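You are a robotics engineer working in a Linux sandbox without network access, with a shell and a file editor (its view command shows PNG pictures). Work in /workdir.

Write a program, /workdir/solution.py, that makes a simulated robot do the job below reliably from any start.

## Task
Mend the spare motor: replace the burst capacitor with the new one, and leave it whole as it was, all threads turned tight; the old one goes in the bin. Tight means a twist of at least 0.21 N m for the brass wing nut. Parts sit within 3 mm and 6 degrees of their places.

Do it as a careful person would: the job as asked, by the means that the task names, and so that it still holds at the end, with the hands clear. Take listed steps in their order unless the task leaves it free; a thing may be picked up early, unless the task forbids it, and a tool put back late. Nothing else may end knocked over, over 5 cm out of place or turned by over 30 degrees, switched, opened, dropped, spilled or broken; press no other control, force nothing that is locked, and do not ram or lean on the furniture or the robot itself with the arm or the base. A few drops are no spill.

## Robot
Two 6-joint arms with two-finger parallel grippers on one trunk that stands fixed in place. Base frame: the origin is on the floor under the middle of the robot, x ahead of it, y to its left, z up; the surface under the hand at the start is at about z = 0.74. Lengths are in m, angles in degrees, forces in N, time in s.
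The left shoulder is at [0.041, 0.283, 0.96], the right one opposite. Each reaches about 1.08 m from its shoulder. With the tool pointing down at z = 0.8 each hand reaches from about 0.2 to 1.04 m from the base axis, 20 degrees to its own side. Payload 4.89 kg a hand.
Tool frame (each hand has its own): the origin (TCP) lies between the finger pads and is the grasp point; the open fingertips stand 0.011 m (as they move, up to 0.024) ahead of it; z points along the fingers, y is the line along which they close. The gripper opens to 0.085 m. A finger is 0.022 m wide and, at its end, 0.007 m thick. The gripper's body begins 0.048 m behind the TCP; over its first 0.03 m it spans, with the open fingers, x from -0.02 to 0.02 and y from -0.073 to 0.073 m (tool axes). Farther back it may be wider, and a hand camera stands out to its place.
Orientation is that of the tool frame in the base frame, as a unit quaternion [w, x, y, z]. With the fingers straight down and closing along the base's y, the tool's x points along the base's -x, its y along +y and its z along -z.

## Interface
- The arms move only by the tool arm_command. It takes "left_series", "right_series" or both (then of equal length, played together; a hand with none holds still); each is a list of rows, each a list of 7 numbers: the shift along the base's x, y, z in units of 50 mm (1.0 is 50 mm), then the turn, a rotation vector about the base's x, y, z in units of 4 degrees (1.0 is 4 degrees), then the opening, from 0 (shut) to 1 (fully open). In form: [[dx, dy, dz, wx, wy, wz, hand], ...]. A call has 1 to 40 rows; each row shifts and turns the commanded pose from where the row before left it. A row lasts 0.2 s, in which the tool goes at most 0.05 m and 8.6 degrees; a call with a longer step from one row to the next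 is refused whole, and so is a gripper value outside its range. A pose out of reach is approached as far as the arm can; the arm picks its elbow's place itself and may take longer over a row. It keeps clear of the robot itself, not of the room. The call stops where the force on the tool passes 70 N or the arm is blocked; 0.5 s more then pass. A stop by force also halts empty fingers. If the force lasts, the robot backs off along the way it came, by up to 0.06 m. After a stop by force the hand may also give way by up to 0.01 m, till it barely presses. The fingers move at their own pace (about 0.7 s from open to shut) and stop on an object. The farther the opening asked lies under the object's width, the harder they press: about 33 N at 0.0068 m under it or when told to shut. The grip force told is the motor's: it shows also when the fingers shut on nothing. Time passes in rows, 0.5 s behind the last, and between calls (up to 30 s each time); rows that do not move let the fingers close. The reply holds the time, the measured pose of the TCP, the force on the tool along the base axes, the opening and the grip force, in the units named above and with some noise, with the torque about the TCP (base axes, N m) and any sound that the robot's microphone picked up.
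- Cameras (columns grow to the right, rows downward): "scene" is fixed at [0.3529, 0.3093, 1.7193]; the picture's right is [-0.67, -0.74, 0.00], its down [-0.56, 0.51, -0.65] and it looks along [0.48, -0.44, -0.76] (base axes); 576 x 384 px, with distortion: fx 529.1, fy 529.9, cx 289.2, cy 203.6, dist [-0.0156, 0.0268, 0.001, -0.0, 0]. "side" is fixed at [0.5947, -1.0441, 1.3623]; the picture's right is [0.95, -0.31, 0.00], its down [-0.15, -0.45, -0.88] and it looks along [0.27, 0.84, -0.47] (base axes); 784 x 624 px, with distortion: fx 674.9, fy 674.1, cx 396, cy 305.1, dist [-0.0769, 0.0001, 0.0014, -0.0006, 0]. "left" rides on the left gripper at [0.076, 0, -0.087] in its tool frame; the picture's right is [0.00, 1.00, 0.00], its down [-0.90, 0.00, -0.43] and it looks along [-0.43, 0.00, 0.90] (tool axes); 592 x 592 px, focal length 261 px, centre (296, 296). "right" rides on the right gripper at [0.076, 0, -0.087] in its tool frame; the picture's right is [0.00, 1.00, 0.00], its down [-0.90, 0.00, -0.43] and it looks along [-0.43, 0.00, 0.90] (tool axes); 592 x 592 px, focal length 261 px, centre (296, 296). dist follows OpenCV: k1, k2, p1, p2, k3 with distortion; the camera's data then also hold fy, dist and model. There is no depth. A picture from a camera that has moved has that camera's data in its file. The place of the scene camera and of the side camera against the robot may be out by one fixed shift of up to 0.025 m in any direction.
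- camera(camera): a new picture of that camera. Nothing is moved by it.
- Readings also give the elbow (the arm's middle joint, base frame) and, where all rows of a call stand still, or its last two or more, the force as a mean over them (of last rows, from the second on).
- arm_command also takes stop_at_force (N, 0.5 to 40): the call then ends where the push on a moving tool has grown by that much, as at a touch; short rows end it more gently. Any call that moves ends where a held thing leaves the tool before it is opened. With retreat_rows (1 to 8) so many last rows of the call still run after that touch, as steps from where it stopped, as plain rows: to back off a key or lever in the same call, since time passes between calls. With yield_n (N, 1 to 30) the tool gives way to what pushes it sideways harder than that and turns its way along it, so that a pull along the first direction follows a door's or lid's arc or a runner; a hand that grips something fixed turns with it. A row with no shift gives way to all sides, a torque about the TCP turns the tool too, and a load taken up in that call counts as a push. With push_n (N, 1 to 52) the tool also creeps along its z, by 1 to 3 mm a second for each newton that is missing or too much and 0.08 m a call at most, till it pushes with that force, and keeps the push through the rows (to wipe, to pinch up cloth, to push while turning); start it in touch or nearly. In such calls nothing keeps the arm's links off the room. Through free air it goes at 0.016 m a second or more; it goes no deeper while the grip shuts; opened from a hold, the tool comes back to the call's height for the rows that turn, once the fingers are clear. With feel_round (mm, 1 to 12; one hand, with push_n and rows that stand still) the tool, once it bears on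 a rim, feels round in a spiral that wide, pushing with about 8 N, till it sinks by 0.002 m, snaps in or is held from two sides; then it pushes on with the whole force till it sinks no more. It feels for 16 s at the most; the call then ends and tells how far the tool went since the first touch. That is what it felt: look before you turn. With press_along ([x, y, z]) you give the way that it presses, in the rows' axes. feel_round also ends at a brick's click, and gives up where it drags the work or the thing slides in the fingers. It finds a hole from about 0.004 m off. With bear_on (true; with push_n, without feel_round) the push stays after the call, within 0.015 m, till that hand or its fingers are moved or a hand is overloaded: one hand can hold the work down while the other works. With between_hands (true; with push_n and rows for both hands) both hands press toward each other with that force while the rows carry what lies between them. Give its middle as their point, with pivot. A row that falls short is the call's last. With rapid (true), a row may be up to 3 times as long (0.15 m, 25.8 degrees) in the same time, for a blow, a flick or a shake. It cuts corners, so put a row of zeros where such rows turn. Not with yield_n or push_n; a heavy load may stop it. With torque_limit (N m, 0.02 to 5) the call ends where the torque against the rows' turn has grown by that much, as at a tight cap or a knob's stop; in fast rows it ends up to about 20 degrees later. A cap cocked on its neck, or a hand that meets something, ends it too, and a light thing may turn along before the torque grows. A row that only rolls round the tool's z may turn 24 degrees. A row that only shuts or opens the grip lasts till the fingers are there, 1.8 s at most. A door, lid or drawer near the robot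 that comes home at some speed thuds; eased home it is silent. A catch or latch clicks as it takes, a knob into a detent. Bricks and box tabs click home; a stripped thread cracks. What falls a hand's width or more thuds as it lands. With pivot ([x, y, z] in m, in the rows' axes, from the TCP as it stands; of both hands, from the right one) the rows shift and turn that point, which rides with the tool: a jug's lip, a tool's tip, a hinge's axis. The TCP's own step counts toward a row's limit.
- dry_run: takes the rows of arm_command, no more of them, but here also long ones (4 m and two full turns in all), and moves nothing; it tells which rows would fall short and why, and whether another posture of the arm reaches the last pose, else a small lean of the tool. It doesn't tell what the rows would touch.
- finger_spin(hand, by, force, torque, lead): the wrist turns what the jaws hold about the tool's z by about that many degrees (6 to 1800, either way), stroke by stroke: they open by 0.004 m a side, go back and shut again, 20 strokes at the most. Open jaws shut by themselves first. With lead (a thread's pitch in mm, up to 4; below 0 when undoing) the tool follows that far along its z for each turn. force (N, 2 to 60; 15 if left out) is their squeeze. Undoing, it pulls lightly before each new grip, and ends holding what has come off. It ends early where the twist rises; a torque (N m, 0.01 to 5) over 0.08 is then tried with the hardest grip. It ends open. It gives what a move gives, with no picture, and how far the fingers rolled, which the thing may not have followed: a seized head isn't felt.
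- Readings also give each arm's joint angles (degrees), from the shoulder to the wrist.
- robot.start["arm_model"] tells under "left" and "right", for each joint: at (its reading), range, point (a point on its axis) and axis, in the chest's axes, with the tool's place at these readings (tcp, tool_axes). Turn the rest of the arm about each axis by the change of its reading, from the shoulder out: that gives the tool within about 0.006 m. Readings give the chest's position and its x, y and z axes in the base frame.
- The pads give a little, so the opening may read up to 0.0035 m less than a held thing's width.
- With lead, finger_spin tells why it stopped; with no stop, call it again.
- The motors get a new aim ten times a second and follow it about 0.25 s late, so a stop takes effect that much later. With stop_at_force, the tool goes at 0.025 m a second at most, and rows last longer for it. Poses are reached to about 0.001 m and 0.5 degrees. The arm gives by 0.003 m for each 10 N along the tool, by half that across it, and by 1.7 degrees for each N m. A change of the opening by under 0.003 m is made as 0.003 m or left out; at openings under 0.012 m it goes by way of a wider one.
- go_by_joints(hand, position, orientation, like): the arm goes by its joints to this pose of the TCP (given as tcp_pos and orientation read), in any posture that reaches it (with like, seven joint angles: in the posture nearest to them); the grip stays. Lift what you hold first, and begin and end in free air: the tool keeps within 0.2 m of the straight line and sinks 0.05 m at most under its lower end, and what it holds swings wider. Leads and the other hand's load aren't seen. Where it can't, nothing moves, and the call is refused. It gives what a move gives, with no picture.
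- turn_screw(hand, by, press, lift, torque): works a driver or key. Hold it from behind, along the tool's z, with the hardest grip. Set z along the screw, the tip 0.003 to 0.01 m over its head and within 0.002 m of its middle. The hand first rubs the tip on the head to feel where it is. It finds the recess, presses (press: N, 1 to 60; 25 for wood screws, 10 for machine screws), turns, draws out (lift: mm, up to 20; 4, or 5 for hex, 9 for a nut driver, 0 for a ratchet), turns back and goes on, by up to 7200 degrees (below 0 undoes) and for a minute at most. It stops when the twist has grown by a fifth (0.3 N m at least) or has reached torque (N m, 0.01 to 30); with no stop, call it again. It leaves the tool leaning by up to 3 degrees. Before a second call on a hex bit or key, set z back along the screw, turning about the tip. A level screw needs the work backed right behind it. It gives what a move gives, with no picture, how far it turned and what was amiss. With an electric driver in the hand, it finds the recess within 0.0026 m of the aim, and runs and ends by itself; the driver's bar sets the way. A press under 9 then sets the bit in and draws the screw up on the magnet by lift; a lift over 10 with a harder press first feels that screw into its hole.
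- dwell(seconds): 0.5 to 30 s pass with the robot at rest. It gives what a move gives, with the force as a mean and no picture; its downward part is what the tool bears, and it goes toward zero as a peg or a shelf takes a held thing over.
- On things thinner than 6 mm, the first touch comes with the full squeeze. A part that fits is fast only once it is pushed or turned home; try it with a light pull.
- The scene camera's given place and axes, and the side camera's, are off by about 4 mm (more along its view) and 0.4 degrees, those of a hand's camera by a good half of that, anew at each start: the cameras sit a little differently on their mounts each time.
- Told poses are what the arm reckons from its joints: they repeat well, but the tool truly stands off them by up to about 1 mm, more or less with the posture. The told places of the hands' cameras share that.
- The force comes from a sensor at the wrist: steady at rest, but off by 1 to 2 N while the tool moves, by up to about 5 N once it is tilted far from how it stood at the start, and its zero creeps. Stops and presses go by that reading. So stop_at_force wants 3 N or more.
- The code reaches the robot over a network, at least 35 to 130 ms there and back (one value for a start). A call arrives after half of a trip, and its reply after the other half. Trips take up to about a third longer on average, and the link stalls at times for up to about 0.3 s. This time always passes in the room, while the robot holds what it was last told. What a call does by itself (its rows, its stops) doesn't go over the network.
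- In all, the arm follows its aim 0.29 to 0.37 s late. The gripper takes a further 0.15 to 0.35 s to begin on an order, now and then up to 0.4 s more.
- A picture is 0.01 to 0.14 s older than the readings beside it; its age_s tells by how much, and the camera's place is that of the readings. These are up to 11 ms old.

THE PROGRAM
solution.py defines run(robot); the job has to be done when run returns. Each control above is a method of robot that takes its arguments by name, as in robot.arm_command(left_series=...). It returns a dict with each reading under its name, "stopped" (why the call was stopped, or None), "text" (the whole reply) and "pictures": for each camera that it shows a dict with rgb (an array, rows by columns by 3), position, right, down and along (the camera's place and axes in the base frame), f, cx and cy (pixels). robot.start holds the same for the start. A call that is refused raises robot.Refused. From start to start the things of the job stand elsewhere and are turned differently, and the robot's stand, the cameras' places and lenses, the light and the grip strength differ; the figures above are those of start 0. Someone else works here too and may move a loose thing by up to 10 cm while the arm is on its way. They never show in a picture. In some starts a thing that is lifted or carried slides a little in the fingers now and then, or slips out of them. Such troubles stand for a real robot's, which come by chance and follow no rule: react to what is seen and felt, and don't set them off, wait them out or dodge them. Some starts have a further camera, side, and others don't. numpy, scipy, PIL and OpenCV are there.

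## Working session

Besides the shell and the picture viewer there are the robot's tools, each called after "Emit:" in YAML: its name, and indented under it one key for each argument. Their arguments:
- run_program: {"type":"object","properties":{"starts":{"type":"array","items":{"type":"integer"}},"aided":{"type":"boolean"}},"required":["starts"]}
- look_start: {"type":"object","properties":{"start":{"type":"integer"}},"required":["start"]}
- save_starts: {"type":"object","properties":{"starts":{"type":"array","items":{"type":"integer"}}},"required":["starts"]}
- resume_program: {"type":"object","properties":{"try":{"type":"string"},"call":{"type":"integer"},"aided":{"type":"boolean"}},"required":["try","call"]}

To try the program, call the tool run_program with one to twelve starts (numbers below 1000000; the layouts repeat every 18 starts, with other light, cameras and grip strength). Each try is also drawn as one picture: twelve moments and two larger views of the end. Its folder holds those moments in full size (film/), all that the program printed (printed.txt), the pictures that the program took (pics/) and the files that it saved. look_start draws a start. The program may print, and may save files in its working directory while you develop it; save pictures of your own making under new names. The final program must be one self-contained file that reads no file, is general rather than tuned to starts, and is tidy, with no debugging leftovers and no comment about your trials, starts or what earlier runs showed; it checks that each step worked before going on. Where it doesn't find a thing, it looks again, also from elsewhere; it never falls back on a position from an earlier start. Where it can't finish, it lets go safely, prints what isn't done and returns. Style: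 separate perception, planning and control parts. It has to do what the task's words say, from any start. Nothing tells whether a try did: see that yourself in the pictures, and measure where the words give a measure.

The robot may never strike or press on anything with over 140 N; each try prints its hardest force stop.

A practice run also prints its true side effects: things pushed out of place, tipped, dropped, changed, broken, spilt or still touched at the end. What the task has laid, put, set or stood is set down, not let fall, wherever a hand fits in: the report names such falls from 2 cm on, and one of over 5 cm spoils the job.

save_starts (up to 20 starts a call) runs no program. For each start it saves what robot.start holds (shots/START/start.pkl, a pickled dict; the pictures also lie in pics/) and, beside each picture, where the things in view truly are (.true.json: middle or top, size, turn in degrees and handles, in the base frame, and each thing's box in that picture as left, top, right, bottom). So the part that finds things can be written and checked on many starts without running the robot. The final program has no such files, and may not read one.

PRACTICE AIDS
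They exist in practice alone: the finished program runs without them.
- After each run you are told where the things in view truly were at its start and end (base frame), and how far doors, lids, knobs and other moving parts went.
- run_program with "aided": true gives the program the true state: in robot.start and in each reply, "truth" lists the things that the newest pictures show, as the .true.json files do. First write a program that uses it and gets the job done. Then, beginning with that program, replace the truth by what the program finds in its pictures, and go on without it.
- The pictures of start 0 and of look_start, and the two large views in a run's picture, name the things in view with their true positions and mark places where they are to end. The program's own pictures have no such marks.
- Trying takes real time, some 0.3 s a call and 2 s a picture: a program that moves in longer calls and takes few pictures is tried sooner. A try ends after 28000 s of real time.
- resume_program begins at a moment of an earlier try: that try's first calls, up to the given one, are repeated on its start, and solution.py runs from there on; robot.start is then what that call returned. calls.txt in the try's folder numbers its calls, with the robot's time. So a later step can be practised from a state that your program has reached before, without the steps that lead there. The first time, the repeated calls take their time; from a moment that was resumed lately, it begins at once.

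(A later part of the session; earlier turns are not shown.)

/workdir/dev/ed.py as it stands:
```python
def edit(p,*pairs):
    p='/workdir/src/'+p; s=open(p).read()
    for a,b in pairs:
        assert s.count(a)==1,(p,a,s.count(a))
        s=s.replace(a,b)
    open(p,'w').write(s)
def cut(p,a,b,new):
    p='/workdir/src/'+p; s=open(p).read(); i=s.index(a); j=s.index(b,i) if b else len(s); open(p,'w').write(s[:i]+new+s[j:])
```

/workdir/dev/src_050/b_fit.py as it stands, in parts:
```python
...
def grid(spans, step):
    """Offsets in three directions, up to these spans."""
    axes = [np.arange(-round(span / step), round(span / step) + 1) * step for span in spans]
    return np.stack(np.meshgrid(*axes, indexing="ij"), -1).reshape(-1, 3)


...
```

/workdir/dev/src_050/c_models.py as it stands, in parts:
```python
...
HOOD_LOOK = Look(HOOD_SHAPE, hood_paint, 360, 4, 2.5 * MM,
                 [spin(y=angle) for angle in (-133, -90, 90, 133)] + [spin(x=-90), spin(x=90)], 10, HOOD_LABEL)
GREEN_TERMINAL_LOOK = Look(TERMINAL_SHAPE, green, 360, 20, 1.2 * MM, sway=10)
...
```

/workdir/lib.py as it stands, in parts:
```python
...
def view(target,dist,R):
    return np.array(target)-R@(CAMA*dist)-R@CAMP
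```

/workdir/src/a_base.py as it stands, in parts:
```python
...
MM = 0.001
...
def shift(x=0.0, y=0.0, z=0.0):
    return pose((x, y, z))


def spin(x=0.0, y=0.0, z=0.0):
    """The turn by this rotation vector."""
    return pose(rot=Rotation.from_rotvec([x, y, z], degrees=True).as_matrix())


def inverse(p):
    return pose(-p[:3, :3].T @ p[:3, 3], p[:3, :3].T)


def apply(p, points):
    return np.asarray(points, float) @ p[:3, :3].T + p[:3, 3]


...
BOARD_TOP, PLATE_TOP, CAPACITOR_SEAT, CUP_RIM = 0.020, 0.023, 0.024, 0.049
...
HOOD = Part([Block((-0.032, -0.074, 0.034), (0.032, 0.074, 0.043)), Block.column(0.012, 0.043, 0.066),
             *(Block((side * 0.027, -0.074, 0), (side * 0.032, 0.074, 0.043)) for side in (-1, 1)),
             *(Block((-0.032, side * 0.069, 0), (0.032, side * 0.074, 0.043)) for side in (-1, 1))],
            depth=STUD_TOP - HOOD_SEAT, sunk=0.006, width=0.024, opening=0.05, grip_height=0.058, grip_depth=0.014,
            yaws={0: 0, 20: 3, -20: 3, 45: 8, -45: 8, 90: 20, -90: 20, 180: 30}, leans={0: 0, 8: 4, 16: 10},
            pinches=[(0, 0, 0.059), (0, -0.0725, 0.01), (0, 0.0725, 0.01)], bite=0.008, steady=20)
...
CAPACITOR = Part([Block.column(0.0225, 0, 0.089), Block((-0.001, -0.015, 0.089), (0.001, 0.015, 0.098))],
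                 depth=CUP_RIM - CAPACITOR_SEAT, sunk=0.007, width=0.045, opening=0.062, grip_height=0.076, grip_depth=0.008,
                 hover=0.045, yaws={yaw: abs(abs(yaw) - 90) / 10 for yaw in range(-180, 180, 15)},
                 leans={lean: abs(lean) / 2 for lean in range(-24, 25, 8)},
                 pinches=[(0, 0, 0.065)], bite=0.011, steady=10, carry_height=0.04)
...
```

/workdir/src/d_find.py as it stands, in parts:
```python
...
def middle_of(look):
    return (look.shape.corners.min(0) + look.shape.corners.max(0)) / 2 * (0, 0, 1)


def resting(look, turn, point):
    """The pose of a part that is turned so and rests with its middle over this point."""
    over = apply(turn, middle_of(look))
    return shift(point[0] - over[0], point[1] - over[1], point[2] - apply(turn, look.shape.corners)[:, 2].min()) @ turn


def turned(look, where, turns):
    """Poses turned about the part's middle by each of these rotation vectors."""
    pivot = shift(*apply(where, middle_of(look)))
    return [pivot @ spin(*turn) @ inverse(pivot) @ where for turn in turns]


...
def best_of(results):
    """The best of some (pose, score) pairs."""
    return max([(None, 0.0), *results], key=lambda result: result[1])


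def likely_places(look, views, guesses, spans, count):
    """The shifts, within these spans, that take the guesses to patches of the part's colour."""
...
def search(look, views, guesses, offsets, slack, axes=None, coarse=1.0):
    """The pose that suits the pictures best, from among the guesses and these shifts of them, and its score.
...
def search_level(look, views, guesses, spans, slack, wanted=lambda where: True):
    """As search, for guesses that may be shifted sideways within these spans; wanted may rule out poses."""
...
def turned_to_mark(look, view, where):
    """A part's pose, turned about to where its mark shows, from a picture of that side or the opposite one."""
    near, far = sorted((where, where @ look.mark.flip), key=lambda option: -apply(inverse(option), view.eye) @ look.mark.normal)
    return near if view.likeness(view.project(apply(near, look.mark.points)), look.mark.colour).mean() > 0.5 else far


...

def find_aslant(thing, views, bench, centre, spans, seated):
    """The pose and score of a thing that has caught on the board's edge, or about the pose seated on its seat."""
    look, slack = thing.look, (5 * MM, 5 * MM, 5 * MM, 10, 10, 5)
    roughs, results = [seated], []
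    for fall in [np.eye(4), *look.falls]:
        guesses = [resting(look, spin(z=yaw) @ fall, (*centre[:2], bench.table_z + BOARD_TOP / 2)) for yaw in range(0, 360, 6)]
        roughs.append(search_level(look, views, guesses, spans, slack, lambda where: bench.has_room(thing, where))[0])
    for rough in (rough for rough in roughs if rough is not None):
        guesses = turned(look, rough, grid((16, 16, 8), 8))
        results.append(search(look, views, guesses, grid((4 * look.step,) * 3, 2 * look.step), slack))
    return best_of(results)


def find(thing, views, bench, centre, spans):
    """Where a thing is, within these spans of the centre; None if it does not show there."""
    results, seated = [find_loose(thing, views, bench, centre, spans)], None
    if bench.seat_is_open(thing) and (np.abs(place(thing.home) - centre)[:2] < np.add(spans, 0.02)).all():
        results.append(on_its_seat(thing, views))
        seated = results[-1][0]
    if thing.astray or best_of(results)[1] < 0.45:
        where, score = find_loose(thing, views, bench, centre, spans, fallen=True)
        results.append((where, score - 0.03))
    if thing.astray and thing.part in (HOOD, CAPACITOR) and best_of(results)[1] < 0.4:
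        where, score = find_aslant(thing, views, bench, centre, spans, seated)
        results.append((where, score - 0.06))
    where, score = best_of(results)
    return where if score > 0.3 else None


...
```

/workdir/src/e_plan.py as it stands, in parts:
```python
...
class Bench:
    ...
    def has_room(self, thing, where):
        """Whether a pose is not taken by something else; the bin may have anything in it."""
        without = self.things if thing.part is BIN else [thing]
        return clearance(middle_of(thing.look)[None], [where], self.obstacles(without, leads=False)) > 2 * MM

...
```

```bash
cd /workdir && cat src/f_hand.py src/g_work.py
```

```text
# ======================================================================================
# Control: one hand
# ======================================================================================

class Hand:
    """Moves one arm and keeps its latest readings."""

    def __init__(self, robot, side):
        self.robot, self.side = robot, side
        self.reach = Reach(robot.start, side)
        self.reading = robot.start
        self.aim = self.pose
        self.opening = FULL_OPENING
        self.mount = CAMERA_MOUNT
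        self.load = None
        self.heard = []
        self.has_bumped = False

    @property
    def pose(self):
        w, x, y, z = self.reading[self.side + "_orientation"]
        return pose(self.reading[self.side + "_tcp_pos"], Rotation.from_quat([x, y, z, w]).as_matrix())

    @property
    def width(self):
        return self.reading[self.side + "_width"]

    @property
    def twist(self):
        return self.reading[self.side + "_moment"][2]

    @property
    def is_empty(self):
        """Whether the jaws have shut on nothing."""
        return self.width < MM

    def holds(self, part):
        return -3 * MM < self.width - part.width < 2 * MM

    def carry(self, thing, grip):
        self.load = Load(thing, grip)
        thing.pose = self.pose @ grip

    def tool_for(self, where):
        """The hand's pose that puts its load there."""
        return where @ inverse(self.load.grip)

    def look(self):
        picture = self.robot.camera(camera=self.side)["pictures"][self.side]
        axes = np.array([picture["right"], picture["down"], picture["along"]]).T
        turn = Rotation.from_matrix(axes @ CAMERA_MOUNT[:3, :3].T).as_matrix()
        return View(picture, pose(place(self.pose), turn), self.mount, self.width)

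    def play(self, steps, rest=0, **options):
        """Run through steps, one a row, then stand for some rows. Returns why it stopped, if it did.

        A step is a pose for the hand or an opening for the jaws.
        """
        steps = list(steps) + [None] * rest
        for start in range(0, len(steps), 40):
            stopped = self._command(steps[start:start + 40], **options)
            has_slipped = "left the tool" in (stopped or "")
            if has_slipped:
                self._command([None] * 4)
            if self.load:
                self.carry(*self.load)
                if has_slipped or self.is_empty:
                    raise Trouble(f"the {self.load.thing.name} slipped out of the fingers")
            if stopped:
                return stopped
        return None

    def _command(self, steps, **options):
        rows = [self._row(step) for step in steps]
        self.reading = self.robot.arm_command(**{self.side + "_series": rows}, **options)
        self.heard += [text[6:].strip() for text in self.reading["text"].split("\n") if text.startswith("heard:")]
        self.has_bumped |= "passed its limit" in (self.reading["stopped"] or "")
        if self.reading["stopped"] or "push_n" in options:
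            self.aim = self.pose
        return self.reading["stopped"]

    def _row(self, step):
        before = self.aim
        if isinstance(step, np.ndarray):
            self.aim = step
        elif step is not None:
            self.opening = step
        turn = Rotation.from_matrix(self.aim[:3, :3] @ before[:3, :3].T).as_rotvec(degrees=True)
        way = (place(self.aim) - place(before)) / 0.05
        return [float(value) for value in (*way, *turn / 4, self.opening / FULL_OPENING)]

    def move(self, *stops, stride=0.012, last_stride=None, rest=2, **options):
        """Go through some poses, by stride a row; last_stride is for the way to the last of them."""
        poses = [self.aim]
        for stop in stops:
            poses += self.reach.between(poses[-1], stop, last_stride if last_stride and stop is stops[-1] else stride, 8)
        return self.play(poses[1:], rest, **options)

    def go(self, *stops, **options):
        """As move, where nothing should stop the hand and its load should stay as it is."""
        width, stopped = self.width, self.move(*stops, **options)
        if stopped:
            raise Trouble(f"the {self.side} hand was {stopped}")
        if self.load and self.width < width - 3 * MM:
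            raise Trouble(f"the {self.load.thing.name} slid in the fingers")

    def creep(self, target, force=8.0):
        """Go gently to a pose close to other things, and take out what is left of the way."""
        self.go(target, stride=5 * MM, stop_at_force=force)
        for _ in range(2):
            distance, angle = gap(self.pose, target)
            if distance < 0.7 * MM and angle < 0.5:
                break
            self.aim = self.pose
            self.go(target)

    def lower(self, depth, force=4.0):
        """Go straight down until something is touched; tells whether it was."""
        return bool(self.move(raised(self.aim, -depth), stride=3 * MM, rest=0, stop_at_force=force))

    def back_off(self):
        self.aim = self.pose
        self.go(backed_off(self.aim, 0.012), self.reach.eased(backed_off(self.aim, 0.04)), stop_at_force=25)

    def comes_free(self):
        """Whether the load follows a light pull; if it does not, the hand goes back."""
        level = self.pose[2, 3]
        self.move(raised(self.aim, 3 * MM))
        if self.pose[2, 3] - level > 2 * MM:
            return True
        self.play([raised(self.aim, -3 * MM)])
        return False

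    def rolled(self, angle, rate=22.5, pitch=0.0):
        """The steps of a turn about the load's axis, counter-clockwise as seen from above."""
        count = int(np.ceil(abs(angle) / rate))
        axis = shift(*place(self.load.grip)[:2])
        return [raised(self.aim @ axis @ spin(z=-done) @ inverse(axis), done * pitch / 360)
                for done in np.arange(1, count + 1) * angle / count]

    def press(self, force, feel=None):
        """Push straight down; with feel, search that far around for the way in."""
        options = {"feel_round": feel / MM} if feel else {}
        return self.play([], 3 if feel else 10, push_n=force, press_along=[0, 0, -1], **options)

    def set_jaws(self, opening):
        self.play([opening], 1)


# ======================================================================================
# Control: looking for things, taking and placing them
# ======================================================================================

class Worker:
    """Handles the things on the bench, with one hand at a time."""

    def __init__(self, robot):
        self.hands = {side: Hand(robot, side) for side in ("left", "right")}
        self.reaches = {side: hand.reach for side, hand in self.hands.items()}
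        self.hand = self.hands["right"]
        self.bench = None

    # ---- getting about ----

    def use(self, side):
        """Make this the working hand, with the other one out of its way."""
        if side != self.hand.side:
            self.withdraw()
            self.hand = self.hands[side]
        return self.hand

    def use_nearest(self, point):
        return self.use(max(self.reaches, key=lambda side: self.reaches[side].spare(tool_down(point))))

    def withdraw(self):
        goal = rest_pose(self.hand.reach)
        if gap(self.hand.pose, goal)[0] > 0.02:
            self.travel(goal)

    def travel(self, goal, opening=FULL_OPENING):
        """Take the hand, and its load if it has one, to a pose in free air; by feel if the way is tight."""
        hand = self.hand
        if gap(hand.aim, hand.pose)[0] > 1.2 * MM:
            hand.aim = hand.pose
        if self.bench is None:
            return hand.go(goal, stride=0.04)
        stops, is_wide = self.bench.route(hand.reach, hand.aim, goal, hand.width if hand.load else max(opening, hand.opening), hand.load)
        if not hand.load:
            hand.opening = opening
        guard = {} if is_wide and not hand.has_bumped else {"stop_at_force": 20}
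        hand.go(*stops, stride=0.025 if hand.load else 0.04, last_stride=0.012, **guard)

    # ---- looking ----

    def calibrate(self):
        """Measure how the camera sits on the working hand, against other backgrounds if need be."""
        for yaw in (30, -30, 0):
            mount = find_mount(self.hand.look())
            if mount is not None:
                self.hand.mount = mount
                return
            self.travel(rest_pose(self.hand.reach) @ spin(z=yaw))

    def views_of(self, point, distance, yaws, aside=12.0):
        """Pictures of a point, with the hand turned to each of these yaws."""
        hand, views = self.use_nearest(point), []
        for yaw in yaws:
            self.travel((self.bench.viewpoint if self.bench else viewpoint)(hand.reach, point, distance, yaw, aside))
            views.append(hand.look())
        return views

    def overview(self, yaw=0.0):
        """Pictures of the table around the unit, from high up."""
        spots = ((-0.04, -0.27, 0), (-0.08, -0.08, 0), (-0.08, 0.16, 0), (-0.02, 0.32, 0))
        return [view for spot in apply(self.bench.unit, spots) for view in self.views_of(spot, 0.44, [yaw], 18)]

    def look_around(self, thing):
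        """Find a thing roughly, anywhere on the table."""
        for yaw in (0, 60, -60):
            where = find(thing, self.overview(yaw), self.bench, place(self.bench.unit), (0.3, 0.55))
            if where is not None:
                return where
        raise Trouble(f"the {thing.name} is not to be seen")

    def examine(self, thing):
        """Measure a thing's pose from close by; if it is not where it was, look farther afield."""
        for _ in range(3):
            if thing.pose is None:
                thing.pose = self.look_around(thing)
            top = apply(thing.pose, middle_of(thing.look)) + (0, 0, 0.4 * thing.part.blocks[0].high[2])
            yaws = (-70 * thing.side, 0) if thing.part is TERMINAL else (60, -60)
            views = self.views_of(top, 0.19, yaws, 0 if thing.part is NUT and thing.at_home else 12)
            where = find(thing, views, self.bench, top, (0.015, 0.015))
            if where is not None:
                thing.pose = where
                return self.tell_sides_apart(thing)
            where = find(thing, views, self.bench, top, (0.13, 0.13))
            thing.pose = self.look_around(thing) if where is None else where
        raise Trouble(f"the {thing.name} does not show clearly")

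    def tell_sides_apart(self, thing):
        """If a loose thing has its mark on a side, look at that side to learn which way round it is."""
        mark = thing.look.mark
        if mark is None or thing.at_home:
            return
        x, y, z = thing.pose[:3, :3] @ mark.normal
        if abs(z) < 0.4:
            yaw = wrap(np.degrees(np.arctan2(y, x)), 180)
            view, = self.views_of(apply(thing.pose, middle_of(thing.look)), 0.22, [yaw], -6)
            thing.pose = turned_to_mark(thing.look, view, thing.pose)

    def check_seated(self, thing):
        self.examine(thing)
        if not thing.is_seated:
            raise Trouble(f"the {thing.name} is not down on its seat")

    # ---- taking ----

    def take(self, thing, goals):
        """Grip a thing so that it can go to one of the goals, (cost, pose) pairs. Returns that goal."""
        plan = self.bench.choose_grasp(self.reaches, thing, goals)
        if plan is None:
            raise Trouble(f"no hand can take the {thing.name} there")
        side, grasp, goal = plan
        self.grip(thing, side, grasp)
        return goal

    def grip(self, thing, side, grasp, pinch=False):
        """Close a hand on a thing, after a last look from just above it. A pinch takes it just as it lies."""
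        hand, part = self.use(side), thing.part
        where = thing.pose if pinch else gripped_pose(thing)
        self.travel(hand.reach.eased(backed_off(where @ grasp, part.hover)), part.opening)
        thing.astray = True
        if not (thing.at_home and part in (TERMINAL, CAPACITOR)):
            seen = adjusted(thing, [hand.look()], 4 * MM, 6)
            if seen is None:
                raise Trouble(f"the {thing.name} is not where it was")
            thing.pose = seen
        where = thing.pose if pinch else gripped_pose(thing)
        hand.go(hand.reach.eased(backed_off(where @ grasp, 0.02), 2 * MM))
        hand.creep(where @ grasp, 6)
        if clearance(hand_skin(part.opening), [where @ grasp], self.bench.ground) < 3 * MM:
            hand.lower(5 * MM)
        hand.set_jaws(0)
        if hand.is_empty or not (pinch or hand.holds(part)):
            hand.set_jaws(part.opening)
            raise Trouble(f"the jaws missed the {thing.name}")
        grip = inverse(hand.pose) @ where
        hand.carry(thing, shift(y=-(grip @ grasp)[1, 3]) @ grip)
        thing.astray = False

    def lift(self):
        """Draw the load straight up until it is free."""
        hand, thing = self.hand, self.hand.load.thing
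        goal = hand.reach.eased(raised(hand.aim, self.bench.lift(thing, thing.pose)), MM)
        for _ in range(3):
            hand.go(goal, stride=4 * MM)
            if goal[2, 3] - hand.pose[2, 3] < 3 * MM:
                return
            hand.aim = hand.pose
        raise Trouble(f"the {thing.name} does not come free")

    # ---- placing ----

    def lead_over(self, route, goal):
        """Carry a terminal along a route for its lead, to a pose of the hand; if it is held askew, with the fingers down."""
        hand = self.hand
        if tilt(hand.load.grip) > 155 and gap(hand.pose, goal)[1] < 45:
            return hand.go(*(hand.reach.eased(hand.tool_for(where)) for where in route), goal)
        yaw = lean_and_yaw(hand.pose)[1]
        hand.go(*(hand.reach.eased(tool_down(apply(where, (0, 0, 0.036)), yaw)) for where in route))
        self.travel(goal)

    def bring(self, where, height):
        """Carry the load to that height over a pose. Returns a picture taken there."""
        hand, thing = self.hand, self.hand.load.thing
        above = hand.reach.eased(raised(hand.tool_for(where), height + 8 * MM))
        if thing.part is TERMINAL:
            self.lead_over(self.bench.lead_route(thing, where), above)
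        else:
            self.travel(above)
        view, grip = hand.look(), hand.load.grip
        hand.carry(thing, held(hand.load, view))
        if has_slid(grip, hand.load) and np.isinf(self.bench.grasp_cost(hand.reach, thing, inverse(hand.load.grip), where)):
            raise Trouble(f"the {thing.name} slid in the fingers")
        hand.creep(raised(hand.tool_for(where), height))
        return view

    def let_go(self):
        thing, self.hand.load = self.hand.load.thing, None
        self.hand.set_jaws(thing.part.opening)
        self.hand.back_off()

    def set_down(self, where, by_feel=0.015):
        """Put the load there, going the last of the way down by feel."""
        thing = self.hand.load.thing
        self.bring(where, by_feel)
        if not self.hand.lower(by_feel + 0.017):
            raise Trouble(f"the {thing.name} did not come down on its place")
        self.let_go()
        thing.pose, thing.astray = raised(thing.pose, where[2, 3] - thing.pose[2, 3]), tilt(where) > 1

    def park(self, by_feel=0.015):
        """Set the load down on a free place, as nearly upright as the hand can turn it."""
        thing, grip = self.hand.load
        where = self.bench.free_place(self.hand.reach, thing, inverse(grip))[1]
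        if where is None:
            raise Trouble(f"there is no free place for the {thing.name}")
        self.set_down(where, by_feel)

    def move_aside(self, thing):
        """Take a thing as it lies, and park it; if it is hemmed in, its neighbour goes first."""
        plan, neighbour = self.bench.choose_pinch(self.reaches, thing), self.bench.neighbour(thing)
        if plan is None and neighbour:
            self.examine(neighbour)
            self.carry_off(neighbour, self.bench.choose_pinch(self.reaches, neighbour))
            self.examine(thing)
            plan = self.bench.choose_pinch(self.reaches, thing)
        self.carry_off(thing, plan)

    def carry_off(self, thing, plan):
        if plan is None:
            raise Trouble(f"no hand can get at the {thing.name}")
        self.grip(thing, *plan, pinch=True)
        self.lift()
        self.park()

    def make_ready(self, thing, goals):
        """Examine a thing, and see to it that it stands where a hand can take it to one of the goals."""
        for _ in range(5):
            self.examine(thing)
            if thing.at_home or not thing.has_fallen and self.bench.choose_grasp(self.reaches, thing, goals):
                return
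            self.move_aside(thing)
        raise Trouble(f"the {thing.name} does not stay upright")

    def insert(self, seat, force, turns=(0, 0, 0)):
        """Lower the load onto its seat, feeling for the way in; each new try is turned as given."""
        hand, thing = self.hand, self.hand.load.thing
        for turn in turns:
            self.lift()
            self.bring(seat @ spin(z=turn), thing.part.depth + 5 * MM)
            hand.lower(thing.height + 3 * MM, force)
            if not thing.has_entered:
                hand.press(8, feel=4 * MM)
                hand.lower(thing.height + 3 * MM, force)
            if thing.has_entered:
                return
        raise Trouble(f"the {thing.name} did not find its seat")

    # ---- after a trouble ----

    def recover(self):
        """Get the working hand empty and into free air, setting down what it still holds."""
        hand = self.hand
        hand.aim = hand.pose
        if not hand.load:
            return hand.back_off()
        thing = hand.load.thing
        if hand.is_empty:
            thing.pose, thing.astray, hand.load = self.bench.beneath(thing), True, None
            hand.back_off()
        elif not hand.holds(thing.part) and hand.lower(6 * MM):    # it fell, and the jaws caught its top where it stands
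            self.let_go()
            thing.pose, thing.astray = self.bench.beneath(thing), True
        elif thing.has_entered:
            self.let_go()
        else:
            self.lift()
            hand.carry(thing, held(hand.load, hand.look()))
            self.park(by_feel=0.045)

    def leave(self):
        """Take the hand clear; a load that found no place is first lowered onto what is beneath it."""
        if self.hand.load and not self.hand.is_empty:
            self.hand.lower(self.hand.pose[2, 3] - self.bench.table_z)
            self.let_go()
        else:
            self.recover()
        self.withdraw()
```

```bash
cd /workdir && cat src/h_job.py; cat dev/t45.py; cat dev/t43.py
```

```text
# ======================================================================================
# Control: the job
# ======================================================================================

TIGHTENING_TWIST = 0.36     # N m; the nuts need 0.21
ATTEMPTS = 6


class Job(Worker):
    def __init__(self, robot):
        super().__init__(robot)
        self.nuts, self.terminals = {}, {}
        self.hood = self.old = self.new = self.bin = None

    def steps(self):
        """What is to be done, in order, as (description, action) pairs."""
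        return [("find the motor", self.find_motor),
                ("find the new capacitor and the bin", self.survey),
                ("take off the right wing nut", lambda: self.remove_nut(self.nuts["right"])),
                ("take off the left wing nut", lambda: self.remove_nut(self.nuts["left"])),
                ("take off the hood", self.remove_hood),
                ("pull the right terminal", lambda: self.unplug(self.terminals["right"])),
                ("pull the left terminal", lambda: self.unplug(self.terminals["left"])),
                ("put the burst capacitor in the bin", self.scrap_old),
                ("seat the new capacitor", self.seat_new),
                ("push on the right terminal", lambda: self.plug(self.terminals["right"])),
                ("push on the left terminal", lambda: self.plug(self.terminals["left"])),
                ("put the hood back", self.fit_hood),
                ("tighten the right wing nut", lambda: self.fit_nut(self.nuts["right"])),
                ("tighten the left wing nut", lambda: self.fit_nut(self.nuts["left"])),
                ("check that both wing nuts stay tight", self.go_round)]

    # ---- taking stock ----

    def find_motor(self):
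        self.bench, views = None, []
        for side in self.hands:
            self.use(side)
            self.calibrate()
        for x, y in ((0.75, 0.12), (0.7, 0.35), (0.55, 0.15)):
            for side in (-1, 1):
                views += self.views_of((x, side * y, TABLE_HEIGHT + NUT_SEAT), 0.42, [0], 18)
            unit = find_unit(views)
            if unit is not None:
                break
        else:
            raise Trouble("the motor is not to be seen")
        self.set_up(unit)
        views = self.views_of(apply(self.hood.pose, (0, 0, 0.04)), 0.2, (60, -60, 0))
        hood = adjusted(self.hood, views, 8 * MM, 4, rise=8 * MM)
        if hood is None:
            raise Trouble("the hood does not show clearly")
        self.set_up(raised(hood, -HOOD_SEAT))

    def set_up(self, unit):
        """Model the bench with the unit at this pose and all its parts fitted."""
        for name, side, look in (("right", -1, GREEN_TERMINAL_LOOK), ("left", 1, BLACK_TERMINAL_LOOK)):
            self.nuts[name] = Thing(f"{name} wing nut", NUT, NUT_LOOK, unit @ shift(0, side * STUD_Y, NUT_SEAT), side)
            self.terminals[name] = Thing(f"{name} terminal", TERMINAL, look, unit @ shift(0, side * TAB_Y, TERMINAL_SEAT), side)
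        self.hood = Thing("hood", HOOD, HOOD_LOOK, unit @ shift(z=HOOD_SEAT))
        self.old = Thing("burst capacitor", CAPACITOR, OLD_CAPACITOR_LOOK, unit @ shift(z=CAPACITOR_SEAT))
        self.new = Thing("new capacitor", CAPACITOR, NEW_CAPACITOR_LOOK)
        self.new.home = self.old.home
        self.bin = Thing("bin", BIN, BIN_LOOK)
        self.bench = Bench(unit, [*self.nuts.values(), *self.terminals.values(), self.hood, self.old, self.new, self.bin])

    def survey(self):
        views = self.overview()
        self.bench.free_table = FreeTable(views, self.bench.unit)
        for thing in (self.bin, self.new):
            thing.pose = find(thing, views, self.bench, place(self.bench.unit), (0.3, 0.55))
            self.examine(thing)

    def examine(self, thing):
        """As for any thing; but a stray capacitor counts as the burst one only if it is rusty."""
        super().examine(thing)
        if thing is self.old and not thing.at_home and not self.bench.in_bin(thing.pose):
            view, = self.views_of(apply(thing.pose, middle_of(thing.look)), 0.22, [0], -6)
            if is_clean(view, thing.pose):
                thing.pose, self.new.pose, self.new.astray = self.new.pose, thing.pose, True
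                raise Trouble("the capacitor that was found is the new one")

    # ---- the wing nuts ----

    def take_on_stud(self, nut):
        """Grip a nut on its stud, rather too low than too high, so that the pads cover its hub."""
        nut.pose = raised(nut.pose, -np.clip(nut.height, 0, 2 * MM))
        self.take(nut, [(0, nut.pose)])

    def regrip_nut(self, foot, back):
        """Open, turn the wrist back, and grip the nut again, whose foot is at that point."""
        hand, grasp = self.hand, next(NUT.grasps())[1]
        hand.load = Load(hand.load.thing, shift(z=hand.load.grip[2, 3]) @ FINGERS_DOWN)
        hand.play([NUT.opening, *hand.rolled(back)])
        hand.aim, hand.load = hand.pose, Load(hand.load.thing, inverse(grasp))
        hand.play([upright(foot, lean_and_yaw(hand.aim)[1]) @ grasp, None, 0.0], 1)
        if not hand.holds(NUT):
            raise Trouble(f"the jaws missed the {hand.load.thing.name}")

    def unscrew(self):
        """Undo the held nut by half turns until it comes free."""
        hand, nut = self.hand, self.hand.load.thing
        foot = place(nut.pose)
        for stroke in range(30):
            before = place(nut.pose)
            angle = 180 if stroke else max(90 - hand.reach.roll(hand.pose), 5)
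            hand.play(hand.rolled(angle, pitch=THREAD_PITCH), 1)
            foot[2] += angle / 360 * THREAD_PITCH
            if stroke in (1, 2):
                foot[:2] = (before + place(nut.pose))[:2] / 2
                nut.home = pose((*foot[:2], nut.home[2, 3]), nut.home[:3, :3])
            free = foot[2] - nut.home[2, 3] > 3.5 * MM and hand.comes_free()
            if not hand.holds(NUT):
                self.let_go()
                raise Trouble(f"the {nut.name} slid in the fingers")
            if free:
                return
            self.regrip_nut(foot, -180)
        raise Trouble(f"the {nut.name} does not come off")

    def run_down(self):
        """Turn the held nut down its stud by half turns until it bears on the hood."""
        hand, nut = self.hand, self.hand.load.thing
        foot = place(nut.pose)
        for stroke in range(30):
            before = place(nut.pose)
            angle = -180 if stroke else min(-80 - hand.reach.roll(hand.pose), -5)
            push = {"push_n": 5} if stroke < 2 else {}
            if hand.play(hand.rolled(angle, 15, THREAD_PITCH), 1, torque_limit=0.12, **push):
                break
            if stroke < 2 and angle < -170:
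                foot[:2] = (before + place(nut.pose))[:2] / 2
            if stroke == 3 and hand.comes_free():
                self.lift()
                raise Trouble(f"the {nut.name} does not take its thread")
            foot[2] = (foot[2] + angle / 360 * THREAD_PITCH + nut.pose[2, 3]) / 2
            self.regrip_nut(foot, 180)
        if nut.height > 4 * MM:
            raise Trouble(f"the {nut.name} does not run down")

    def tighten(self):
        """Turn the held nut in small steps until it is tight; tells False if it runs freely instead."""
        hand, twists = self.hand, [0.0]
        while len(twists) < 15 or (len(twists) < 80 and max(twists[-15:]) > 0.12):
            if hand.reach.roll(hand.pose) < -160:
                self.regrip_nut(place(hand.load.thing.pose), 180)
            hand.play(hand.rolled(-3 if twists[-1] < 0.25 else -1.5), 3)
            twists.append(hand.twist)
            if np.mean(twists[-2:]) >= TIGHTENING_TWIST:
                return True
        return False

    def remove_nut(self, nut):
        self.examine(nut)
        if nut.at_home:
            self.take_on_stud(nut)
            self.unscrew()
            self.lift()
            self.park()
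        elif not self.bench.is_on_table(nut):
            self.move_aside(nut)

    def fit_nut(self, nut):
        goals = [(abs(yaw) / 90, nut.home @ spin(z=yaw)) for yaw in range(-120, 121, 30)]
        self.make_ready(nut, goals)
        if nut.has_entered:
            self.take_on_stud(nut)
        else:
            self.take(nut, goals)
            hand, grip = self.hand, self.hand.load.grip
            yaw = hand.reach.bearing(tool_down(place(nut.home))) + 100
            self.insert(nut.home @ spin(z=yaw - lean_and_yaw(hand.tool_for(nut.home))[1]), 4)
            if has_slid(grip, hand.load) or not hand.holds(NUT):
                raise Trouble(f"the {nut.name} slid in the fingers")
            hand.press(5)
            self.run_down()
        for _ in range(3):
            if self.tighten():
                self.let_go()
                return self.check_seated(nut)
            self.run_down()
        raise Trouble(f"the {nut.name} does not get tight")

    def go_round(self):
        """Tightening one nut eases the other, so go over them in turn until one hardly gives."""
        for nut in 3 * list(self.nuts.values()):
            before = heading(nut.pose)
            self.fit_nut(nut)
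            if abs(wrap(heading(nut.pose) - before, 180)) < 8:
                return
        raise Trouble("the wing nuts do not stay tight")

    # ---- the hood ----

    def remove_hood(self):
        hood = self.hood
        self.examine(hood)
        if hood.at_home:
            self.take(hood, [(0, hood.pose)])
            if hood.is_seated:
                hood.home = upright((*place(hood.pose)[:2], hood.home[2, 3]), heading(hood.pose))
            self.lift()
            self.park()
        elif not self.bench.is_on_table(hood):
            self.move_aside(hood)

    def fit_hood(self):
        hood = self.hood
        self.make_ready(hood, [(0, hood.home)])
        if not hood.is_seated:
            self.insert(self.take(hood, [(0, hood.home)]), 6)
            self.let_go()
            self.check_seated(hood)

    # ---- the terminals ----

    def unplug(self, terminal):
        places = self.bench.board_places(terminal)
        if terminal.astray or not terminal.at_home:
            self.make_ready(terminal, places)
        if min(gap(terminal.pose, where)[0] for _, where in places) < 0.02:
            return
        if self.bench.choose_grasp(self.reaches, terminal, places) is None:
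            self.examine(self.new)
            self.move_aside(self.new)
        where = self.take(terminal, places)
        self.lift()
        self.set_down(where)

    def plug(self, terminal):
        terminal.home = self.new.pose @ shift(0, terminal.side * TAB_Y, TERMINAL_SEAT - CAPACITOR_SEAT)
        if terminal.astray or not terminal.at_home:
            self.make_ready(terminal, [(0, terminal.home)])
        seat = self.take(terminal, [(0, terminal.home)])
        self.hand.heard.clear()
        self.insert(seat, 4)
        for force in (20, 30, 40, 50):
            self.hand.press(force)
            if "snap" in self.hand.heard:
                return self.let_go()
        raise Trouble(f"the {terminal.name} did not snap home")

    # ---- the capacitors ----

    def scrap_old(self):
        old, bench = self.old, self.bench
        self.examine(self.bin)
        if old.astray or not old.at_home:
            self.examine(old)
        if bench.in_bin(old.pose):
            return
        if not old.at_home:
            self.make_ready(old, bin_places(self.bin.pose))
        where = self.take(old, bin_places(self.bin.pose))
        self.lift()
        view = self.bring(where, bench.lift(old, where))
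        seen = find(self.bin, [view], bench, place(self.bin.pose), (0.12, 0.12))
        if seen is None:
            raise Trouble("the bin is not where it was")
        self.bin.pose = seen
        where = bench.choose_goal(self.hand.reach, old, inverse(self.hand.load.grip), bin_places(seen))[1]
        if where is None:
            raise Trouble("the bin is out of this hand's reach")
        self.set_down(where)
        self.examine(old)
        if not bench.in_bin(old.pose):
            raise Trouble("the burst capacitor is not in the bin")

    def find_key(self):
        """Measure which way the new capacitor's key points."""
        new, views = self.new, []
        for yaws in ((-110, 0, 110), (140, 55, -55)):
            views += self.views_of(apply(new.pose, middle_of(new.look)), 0.22, yaws, 0)
            where = adjusted(new, views, 3 * MM, 0)
            if where is None:
                raise Trouble("the new capacitor is not where it was")
            where, sureness = turned_to_key(views, where)
            new.pose = fit_edges(new.look.shape, views, where, (MM, MM, 0, 0, 0, 3))[0]
            if sureness > 0.7:
                break

    def seat_new(self):
        new = self.new
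        self.make_ready(new, [(0, new.home)])
        if not new.is_seated:
            if not new.at_home:
                self.find_key()
            self.insert(self.take(new, [(0, new.home)]), 8, (0, 0, 4, -4, 8, -8))
            self.let_go()
            self.check_seated(new)


def attempt(job, action, troubles):
    """Try an action a few times, clearing up in between. Returns the last trouble if it never works."""
    last = None
    for _ in range(ATTEMPTS):
        try:
            if last:
                job.recover()
            action()
            return None
        except troubles as trouble:
            last = trouble
    return last


def run(robot):
    job, troubles = Job(robot), (Trouble, robot.Refused)
    steps = job.steps()
    for number, (_, action) in enumerate(steps):
        trouble = attempt(job, action, troubles)
        if trouble:
            print(f"Stopped because {trouble}. Not done: {'; '.join(text for text, _ in steps[number:])}.")
            attempt(job, job.recover, troubles)
            break
    attempt(job, job.leave, troubles)
import os; os.environ['OMP_NUM_THREADS']='1'; os.environ['OPENBLAS_NUM_THREADS']='1'
exec(open('/workdir/dev/data.py').read()); cv2.setNumThreads(1)
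from multiprocessing import Pool
cases=pickle.load(open('/workdir/dev/cases.pk','rb'))
STEP=float(sys.argv[1])*MM; COARSE=float(sys.argv[2]); ANG=float(sys.argv[3]); CH=int(sys.argv[4])
def find_tumbled(thing,views,bench,centre,spans):
    look,slack=thing.look,(5*MM,5*MM,5*MM,10,10,10)
    middle=middle_of(look)
    guesses=[shift(*centre[:2],bench.table_z+0.06)@spin(z=yaw)@spin(y=t)@shift(*-middle) for t in np.arange(ANG,121,ANG) for yaw in np.linspace(0,360,round(360/ANG*np.sin(np.radians(t))),endpoint=False)]
    places=likely_places(look,views,guesses,spans,4) if max(spans)>0.03 else [np.zeros(3)]
    res=[]
    for p in places:
        for k in range(CH):
            res.append(search(look,views,guesses[k::CH],grid((0.025,0.025,0.035),STEP)+p,slack,coarse=COARSE))
    return best_of(r for r in res if r[1] and bench.has_room(thing,r[0]))
def one(c):
    f,g,name,centre,tl,dist=c; vs=[load(f),load(g)]; j=job_of(vs[0]); th=j.thing; th.astray=True
    top=apply(th.pose,middle_of(th.look)); sp=0.015 if dist<0.02 else 0.13
    t0=time.time(); w,s=find_tumbled(th,vs,j.bench,top,(sp,sp)); t=time.time()-t0
    err=None if w is None else np.linalg.norm(apply(w,(0,0,0.049))-centre)*1000
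    ok=w is not None and err<14 and min(abs(tilt(w)-tl),abs(180-tilt(w)-tl))<8
    return ok,f"{'ok ' if ok else 'BAD'} {f[14:-4][:17]} {name[:5]} tilt {tl} sp {sp} -> {None if w is None else (round(err),round(tilt(w)))} {s:.2f} {t:.0f}s"
if __name__=='__main__':
    sel=[c for c in cases if 'cap' in c[2] and c[4]!=90]
    with Pool(2) as p: R=p.map(one,sel,1)
    for ok,l in R: print(l)
    print(sum(r[0] for r in R),len(R))
import os; os.environ['OMP_NUM_THREADS']='1'; os.environ['OPENBLAS_NUM_THREADS']='1'
exec(open('/workdir/dev/data.py').read()); cv2.setNumThreads(1)
from multiprocessing import Pool
cases=pickle.load(open('/workdir/dev/cases.pk','rb'))
_best=best_of
def one(c):
    f,g,name,centre,tl,dist=c; vs=[load(f),load(g)]; j=job_of(vs[0]); th=j.thing; th.astray=True
    top=apply(th.pose,middle_of(th.look))+(0,0,0.4*th.part.blocks[0].high[2]); sp=0.015 if dist<0.02 else 0.13
    last=[None]
    def bo(r):
        r=list(r); last[0]=r; return _best(r)
    globals()['best_of']=bo; t0=time.time(); w=find(th,vs,j.bench,top,(sp,sp)); t=time.time()-t0
    err=None if w is None else np.linalg.norm(apply(w,(0,0,0.033 if 'hood' in name else 0.049))-centre)*1000
    ok=w is not None and err<14 and min(abs(tilt(w)-tl),abs(180-tilt(w)-tl) if 'cap' in name else 99)<10
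    return ok,f"{'ok ' if ok else 'BAD'} {f[14:-4][:17]} {name[:5]} tilt {tl} sp {sp} -> {None if w is None else (round(err),round(tilt(w)))} {[(round(float(s),2),round(tilt(p))) for p,s in last[0] if p is not None]} {t:.0f}s"
if __name__=='__main__':
    sel=[c for c in cases if len(sys.argv)<2 or any(k in c[0] or k==c[2][:3] for k in sys.argv[1:])]
    with Pool(2) as p: R=p.map(one,sel,1)
    for ok,l in R:
        if not ok or len(sel)<20: print(l)
    print(sum(r[0] for r in R),len(R)); open('/tmp/t43.txt','w').write('\n'.join(r[1] for r in R))
```

```bash
cd /workdir && cp -r src dev/src_052 && python - <<'E'
exec(open('/workdir/dev/ed.py').read())
edit('d_find.py',
('''def find_aslant(thing, views, bench, centre, spans, seated):
    """The pose and score of a thing that has caught on the board's edge, or about the pose seated on its seat."""
    look, slack = thing.look, (5 * MM, 5 * MM, 5 * MM, 10, 10, 5)
    roughs, results = [seated], []
    for fall in [np.eye(4), *look.falls]:
        guesses = [resting(look, spin(z=yaw) @ fall, (*centre[:2], bench.table_z + BOARD_TOP / 2)) for yaw in range(0, 360, 6)]
        roughs.append(search_level(look, views, guesses, spans, slack, lambda where: bench.has_room(thing, where))[0])
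    for rough in (rough for rough in roughs if rough is not None):
        guesses = turned(look, rough, grid((16, 16, 8), 8))
        results.append(search(look, views, guesses, grid((4 * look.step,) * 3, 2 * look.step), slack))
    return best_of(results)
''',
'''def find_aslant(thing, views, bench, centre, spans, seated):
    """The pose and score of a thing that has caught on the board's edge, or about the pose seated on its seat."""
    look, slack = thing.look, (5 * MM, 5 * MM, 5 * MM, 10, 10, 5)
    roughs, results = [seated], []
    for fall in [np.eye(4), *look.falls]:
        guesses = [resting(look, spin(z=yaw) @ fall, (*centre[:2], bench.table_z + BOARD_TOP / 2)) for yaw in range(0, 360, 6)]
        roughs.append(search_level(look, views, guesses, spans, slack, lambda where: bench.has_room(thing, where))[0])
    for rough in (rough for rough in roughs if rough is not None):
        guesses = turned(look, rough, grid((16, 16, 8), 8))
        results.append(search(look, views, guesses, grid((4 * look.step,) * 3, 2 * look.step), slack))
    return best_of(results)


def find_leaning(capacitor, views, bench, centre, spans):
    """The pose and score of a capacitor that leans on something, at any angle."""
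    look, slack, middle = capacitor.look, (5 * MM, 5 * MM, 5 * MM, 10, 10, 10), middle_of(capacitor.look)
    guesses = [shift(*centre[:2], bench.table_z + 0.06) @ spin(z=yaw) @ spin(y=lean) @ shift(*-middle)
               for lean in range(12, 91, 12) for yaw in np.linspace(0, 360, round(30 * np.sin(np.radians(lean))), False)]
    places = likely_places(look, views, guesses, spans, 4) if max(spans) > 0.03 else [np.zeros(3)]
    results = [search(look, views, guesses, grid((0.025, 0.025, 0.035), 5 * MM) + offset, slack, coarse=1.7) for offset in places]
    where, score = best_of((where, score) for where, score in results if score and bench.has_room(capacitor, where))
    if where is None:
        return where, score
    end_on = max(views, key=lambda view: abs((apply(inverse(where), view.eye) - middle)[2]))
    return turned_to_mark(look, end_on, where), score
'''),
('''    if thing.astray and thing.part in (HOOD, CAPACITOR) and best_of(results)[1] < 0.4:
        where, score = find_aslant(thing, views, bench, centre, spans, seated)
        results.append((where, score - 0.06))
''','''    if thing.astray and thing.part in (HOOD, CAPACITOR) and best_of(results)[1] < 0.52:
        where, score = find_aslant(thing, views, bench, centre, spans, seated)
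        results.append((where, score - 0.06))
    if thing.astray and thing.part is CAPACITOR and best_of(results)[1] < 0.45:
        where, score = find_leaning(thing, views, bench, centre, spans)
        results.append((where, score - 0.06))
'''))
edit('c_models.py',('[spin(x=-90), spin(x=90)], 10','[spin(x=angle) for angle in (-163, -90, 90, 163)], 10'))
E
cat dev/data.py | head -40; sed -i 's/min(abs(tilt(w)-tl),abs(180-tilt(w)-tl) if .cap. in name else 99)<10/min(abs(tilt(w)-tl),abs(180-tilt(w)-tl) if "cap" in name and abs(tl-90)<24 else 99)<10/' dev/t43.py; time timeout 560 python dev/t43.py
```

```text
exec(open('/workdir/dev/common.py').read())
exec(open('/workdir/dev/stub.py').read())
def runs(pat): return sorted(r for r in glob.glob(f'/workdir/runs/{pat}_start*') if glob.glob(r+'/v001*.pkl'))
RUNS=runs('01[5-7]')
def raw(f,mount=CAMERA_MOUNT):
    d=pickle.load(open(f,'rb')); im=cv2.imread(f[:-3]+'png')[:,:,::-1]
    v=View(dict(rgb=im,f=d['f'],cx=296,cy=296),d['tool'],mount,d['opening'])
    v.truth=d['truth']; v.d=d; v.name=f.split('/')[-2]+'/'+f.split('/')[-1][:-4]; return v
_M={}
def mounts(run):
    c=run+'/mounts.pkl'
    if run not in _M:
        if not os.path.exists(c):
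            m={}
            for f in sorted(glob.glob(run+'/v00[12]*.pkl')):
                v=raw(f); m[v.d['side']]=find_mount(v)
            pickle.dump(m,open(c,'wb'))
        _M[run]=pickle.load(open(c,'rb'))
    return _M[run]
def load(f):
    d=pickle.load(open(f,'rb')); return raw(f,d['mount'] if 'homes' in d else mounts(os.path.dirname(f))[d['side']])
def files(run,pat,thing=None):
    fs=sorted(glob.glob(run+'/v'+pat+'.pkl'))
    return [f for f in fs if thing is None or thing in (pickle.load(open(f,'rb'))['thing'] or '')]
def true(v,name,near=None):
    c=[t for t in v.truth if name in t['name'] and 'leaflet' not in t['name'] and 'lead' not in t['name']]
    if not c: return None
    t=min(c,key=lambda t:0 if near is None else gap(tpose(t),near)[0]); v.t=t
    return tpose(t)
def job_of(v):
    j=Job.__new__(Job); j.nuts={}; j.terminals={}; j.set_up(v.d['unit'])
    for t in j.bench.things:
        t.pose=v.d['known'][t.name]
        if 'homes' in v.d: t.home=v.d['homes'][t.name]
    j.by={t.name:t for t in j.bench.things}; j.thing=j.by.get(v.d['thing'])
    if j.thing: j.thing.astray=bool(v.d.get('astray'))
    return j
BAD 050_start0/v048_l burst tilt 56 sp 0.015 -> (5, 69) [(0.22, 0), (0.25, 94), (0.34, 71), (0.34, 69)] 4s
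BAD 050_start0/v057_r new c tilt 114 sp 0.13 -> (50, 88) [(0.31, 4), (0.28, 0), (0.3, 88), (0.33, 88), (0.31, 155)] 26s
BAD 050_start1/v031_r hood tilt 142 sp 0.015 -> (11, 7) [(0.47, 7), (0.36, 134), (0.46, 143)] 12s
BAD 050_start2/v053_r new c tilt 90 sp 0.13 -> (78, 91) [(0.24, 1), (0.16, 89), (0.33, 91), (0.25, 71)] 23s
BAD 050_start4/v029_l hood tilt 133 sp 0.13 -> (14, 2) [(0.33, 2), (0.31, 131), (0.29, 146)] 58s
BAD 050_start4/v041_l burst tilt 53 sp 0.015 -> (13, 119) [(0.2, 1), (0.24, 90), (0.38, 119), (0.27, 57)] 4s
BAD 052_start229/v029 hood tilt 157 sp 0.015 -> (6, 3) [(0.47, 3), (0.46, 166), (0.47, 171)] 11s
49 56
real	6m56.980s
user	13m26.124s
sys	0m1.460s
```

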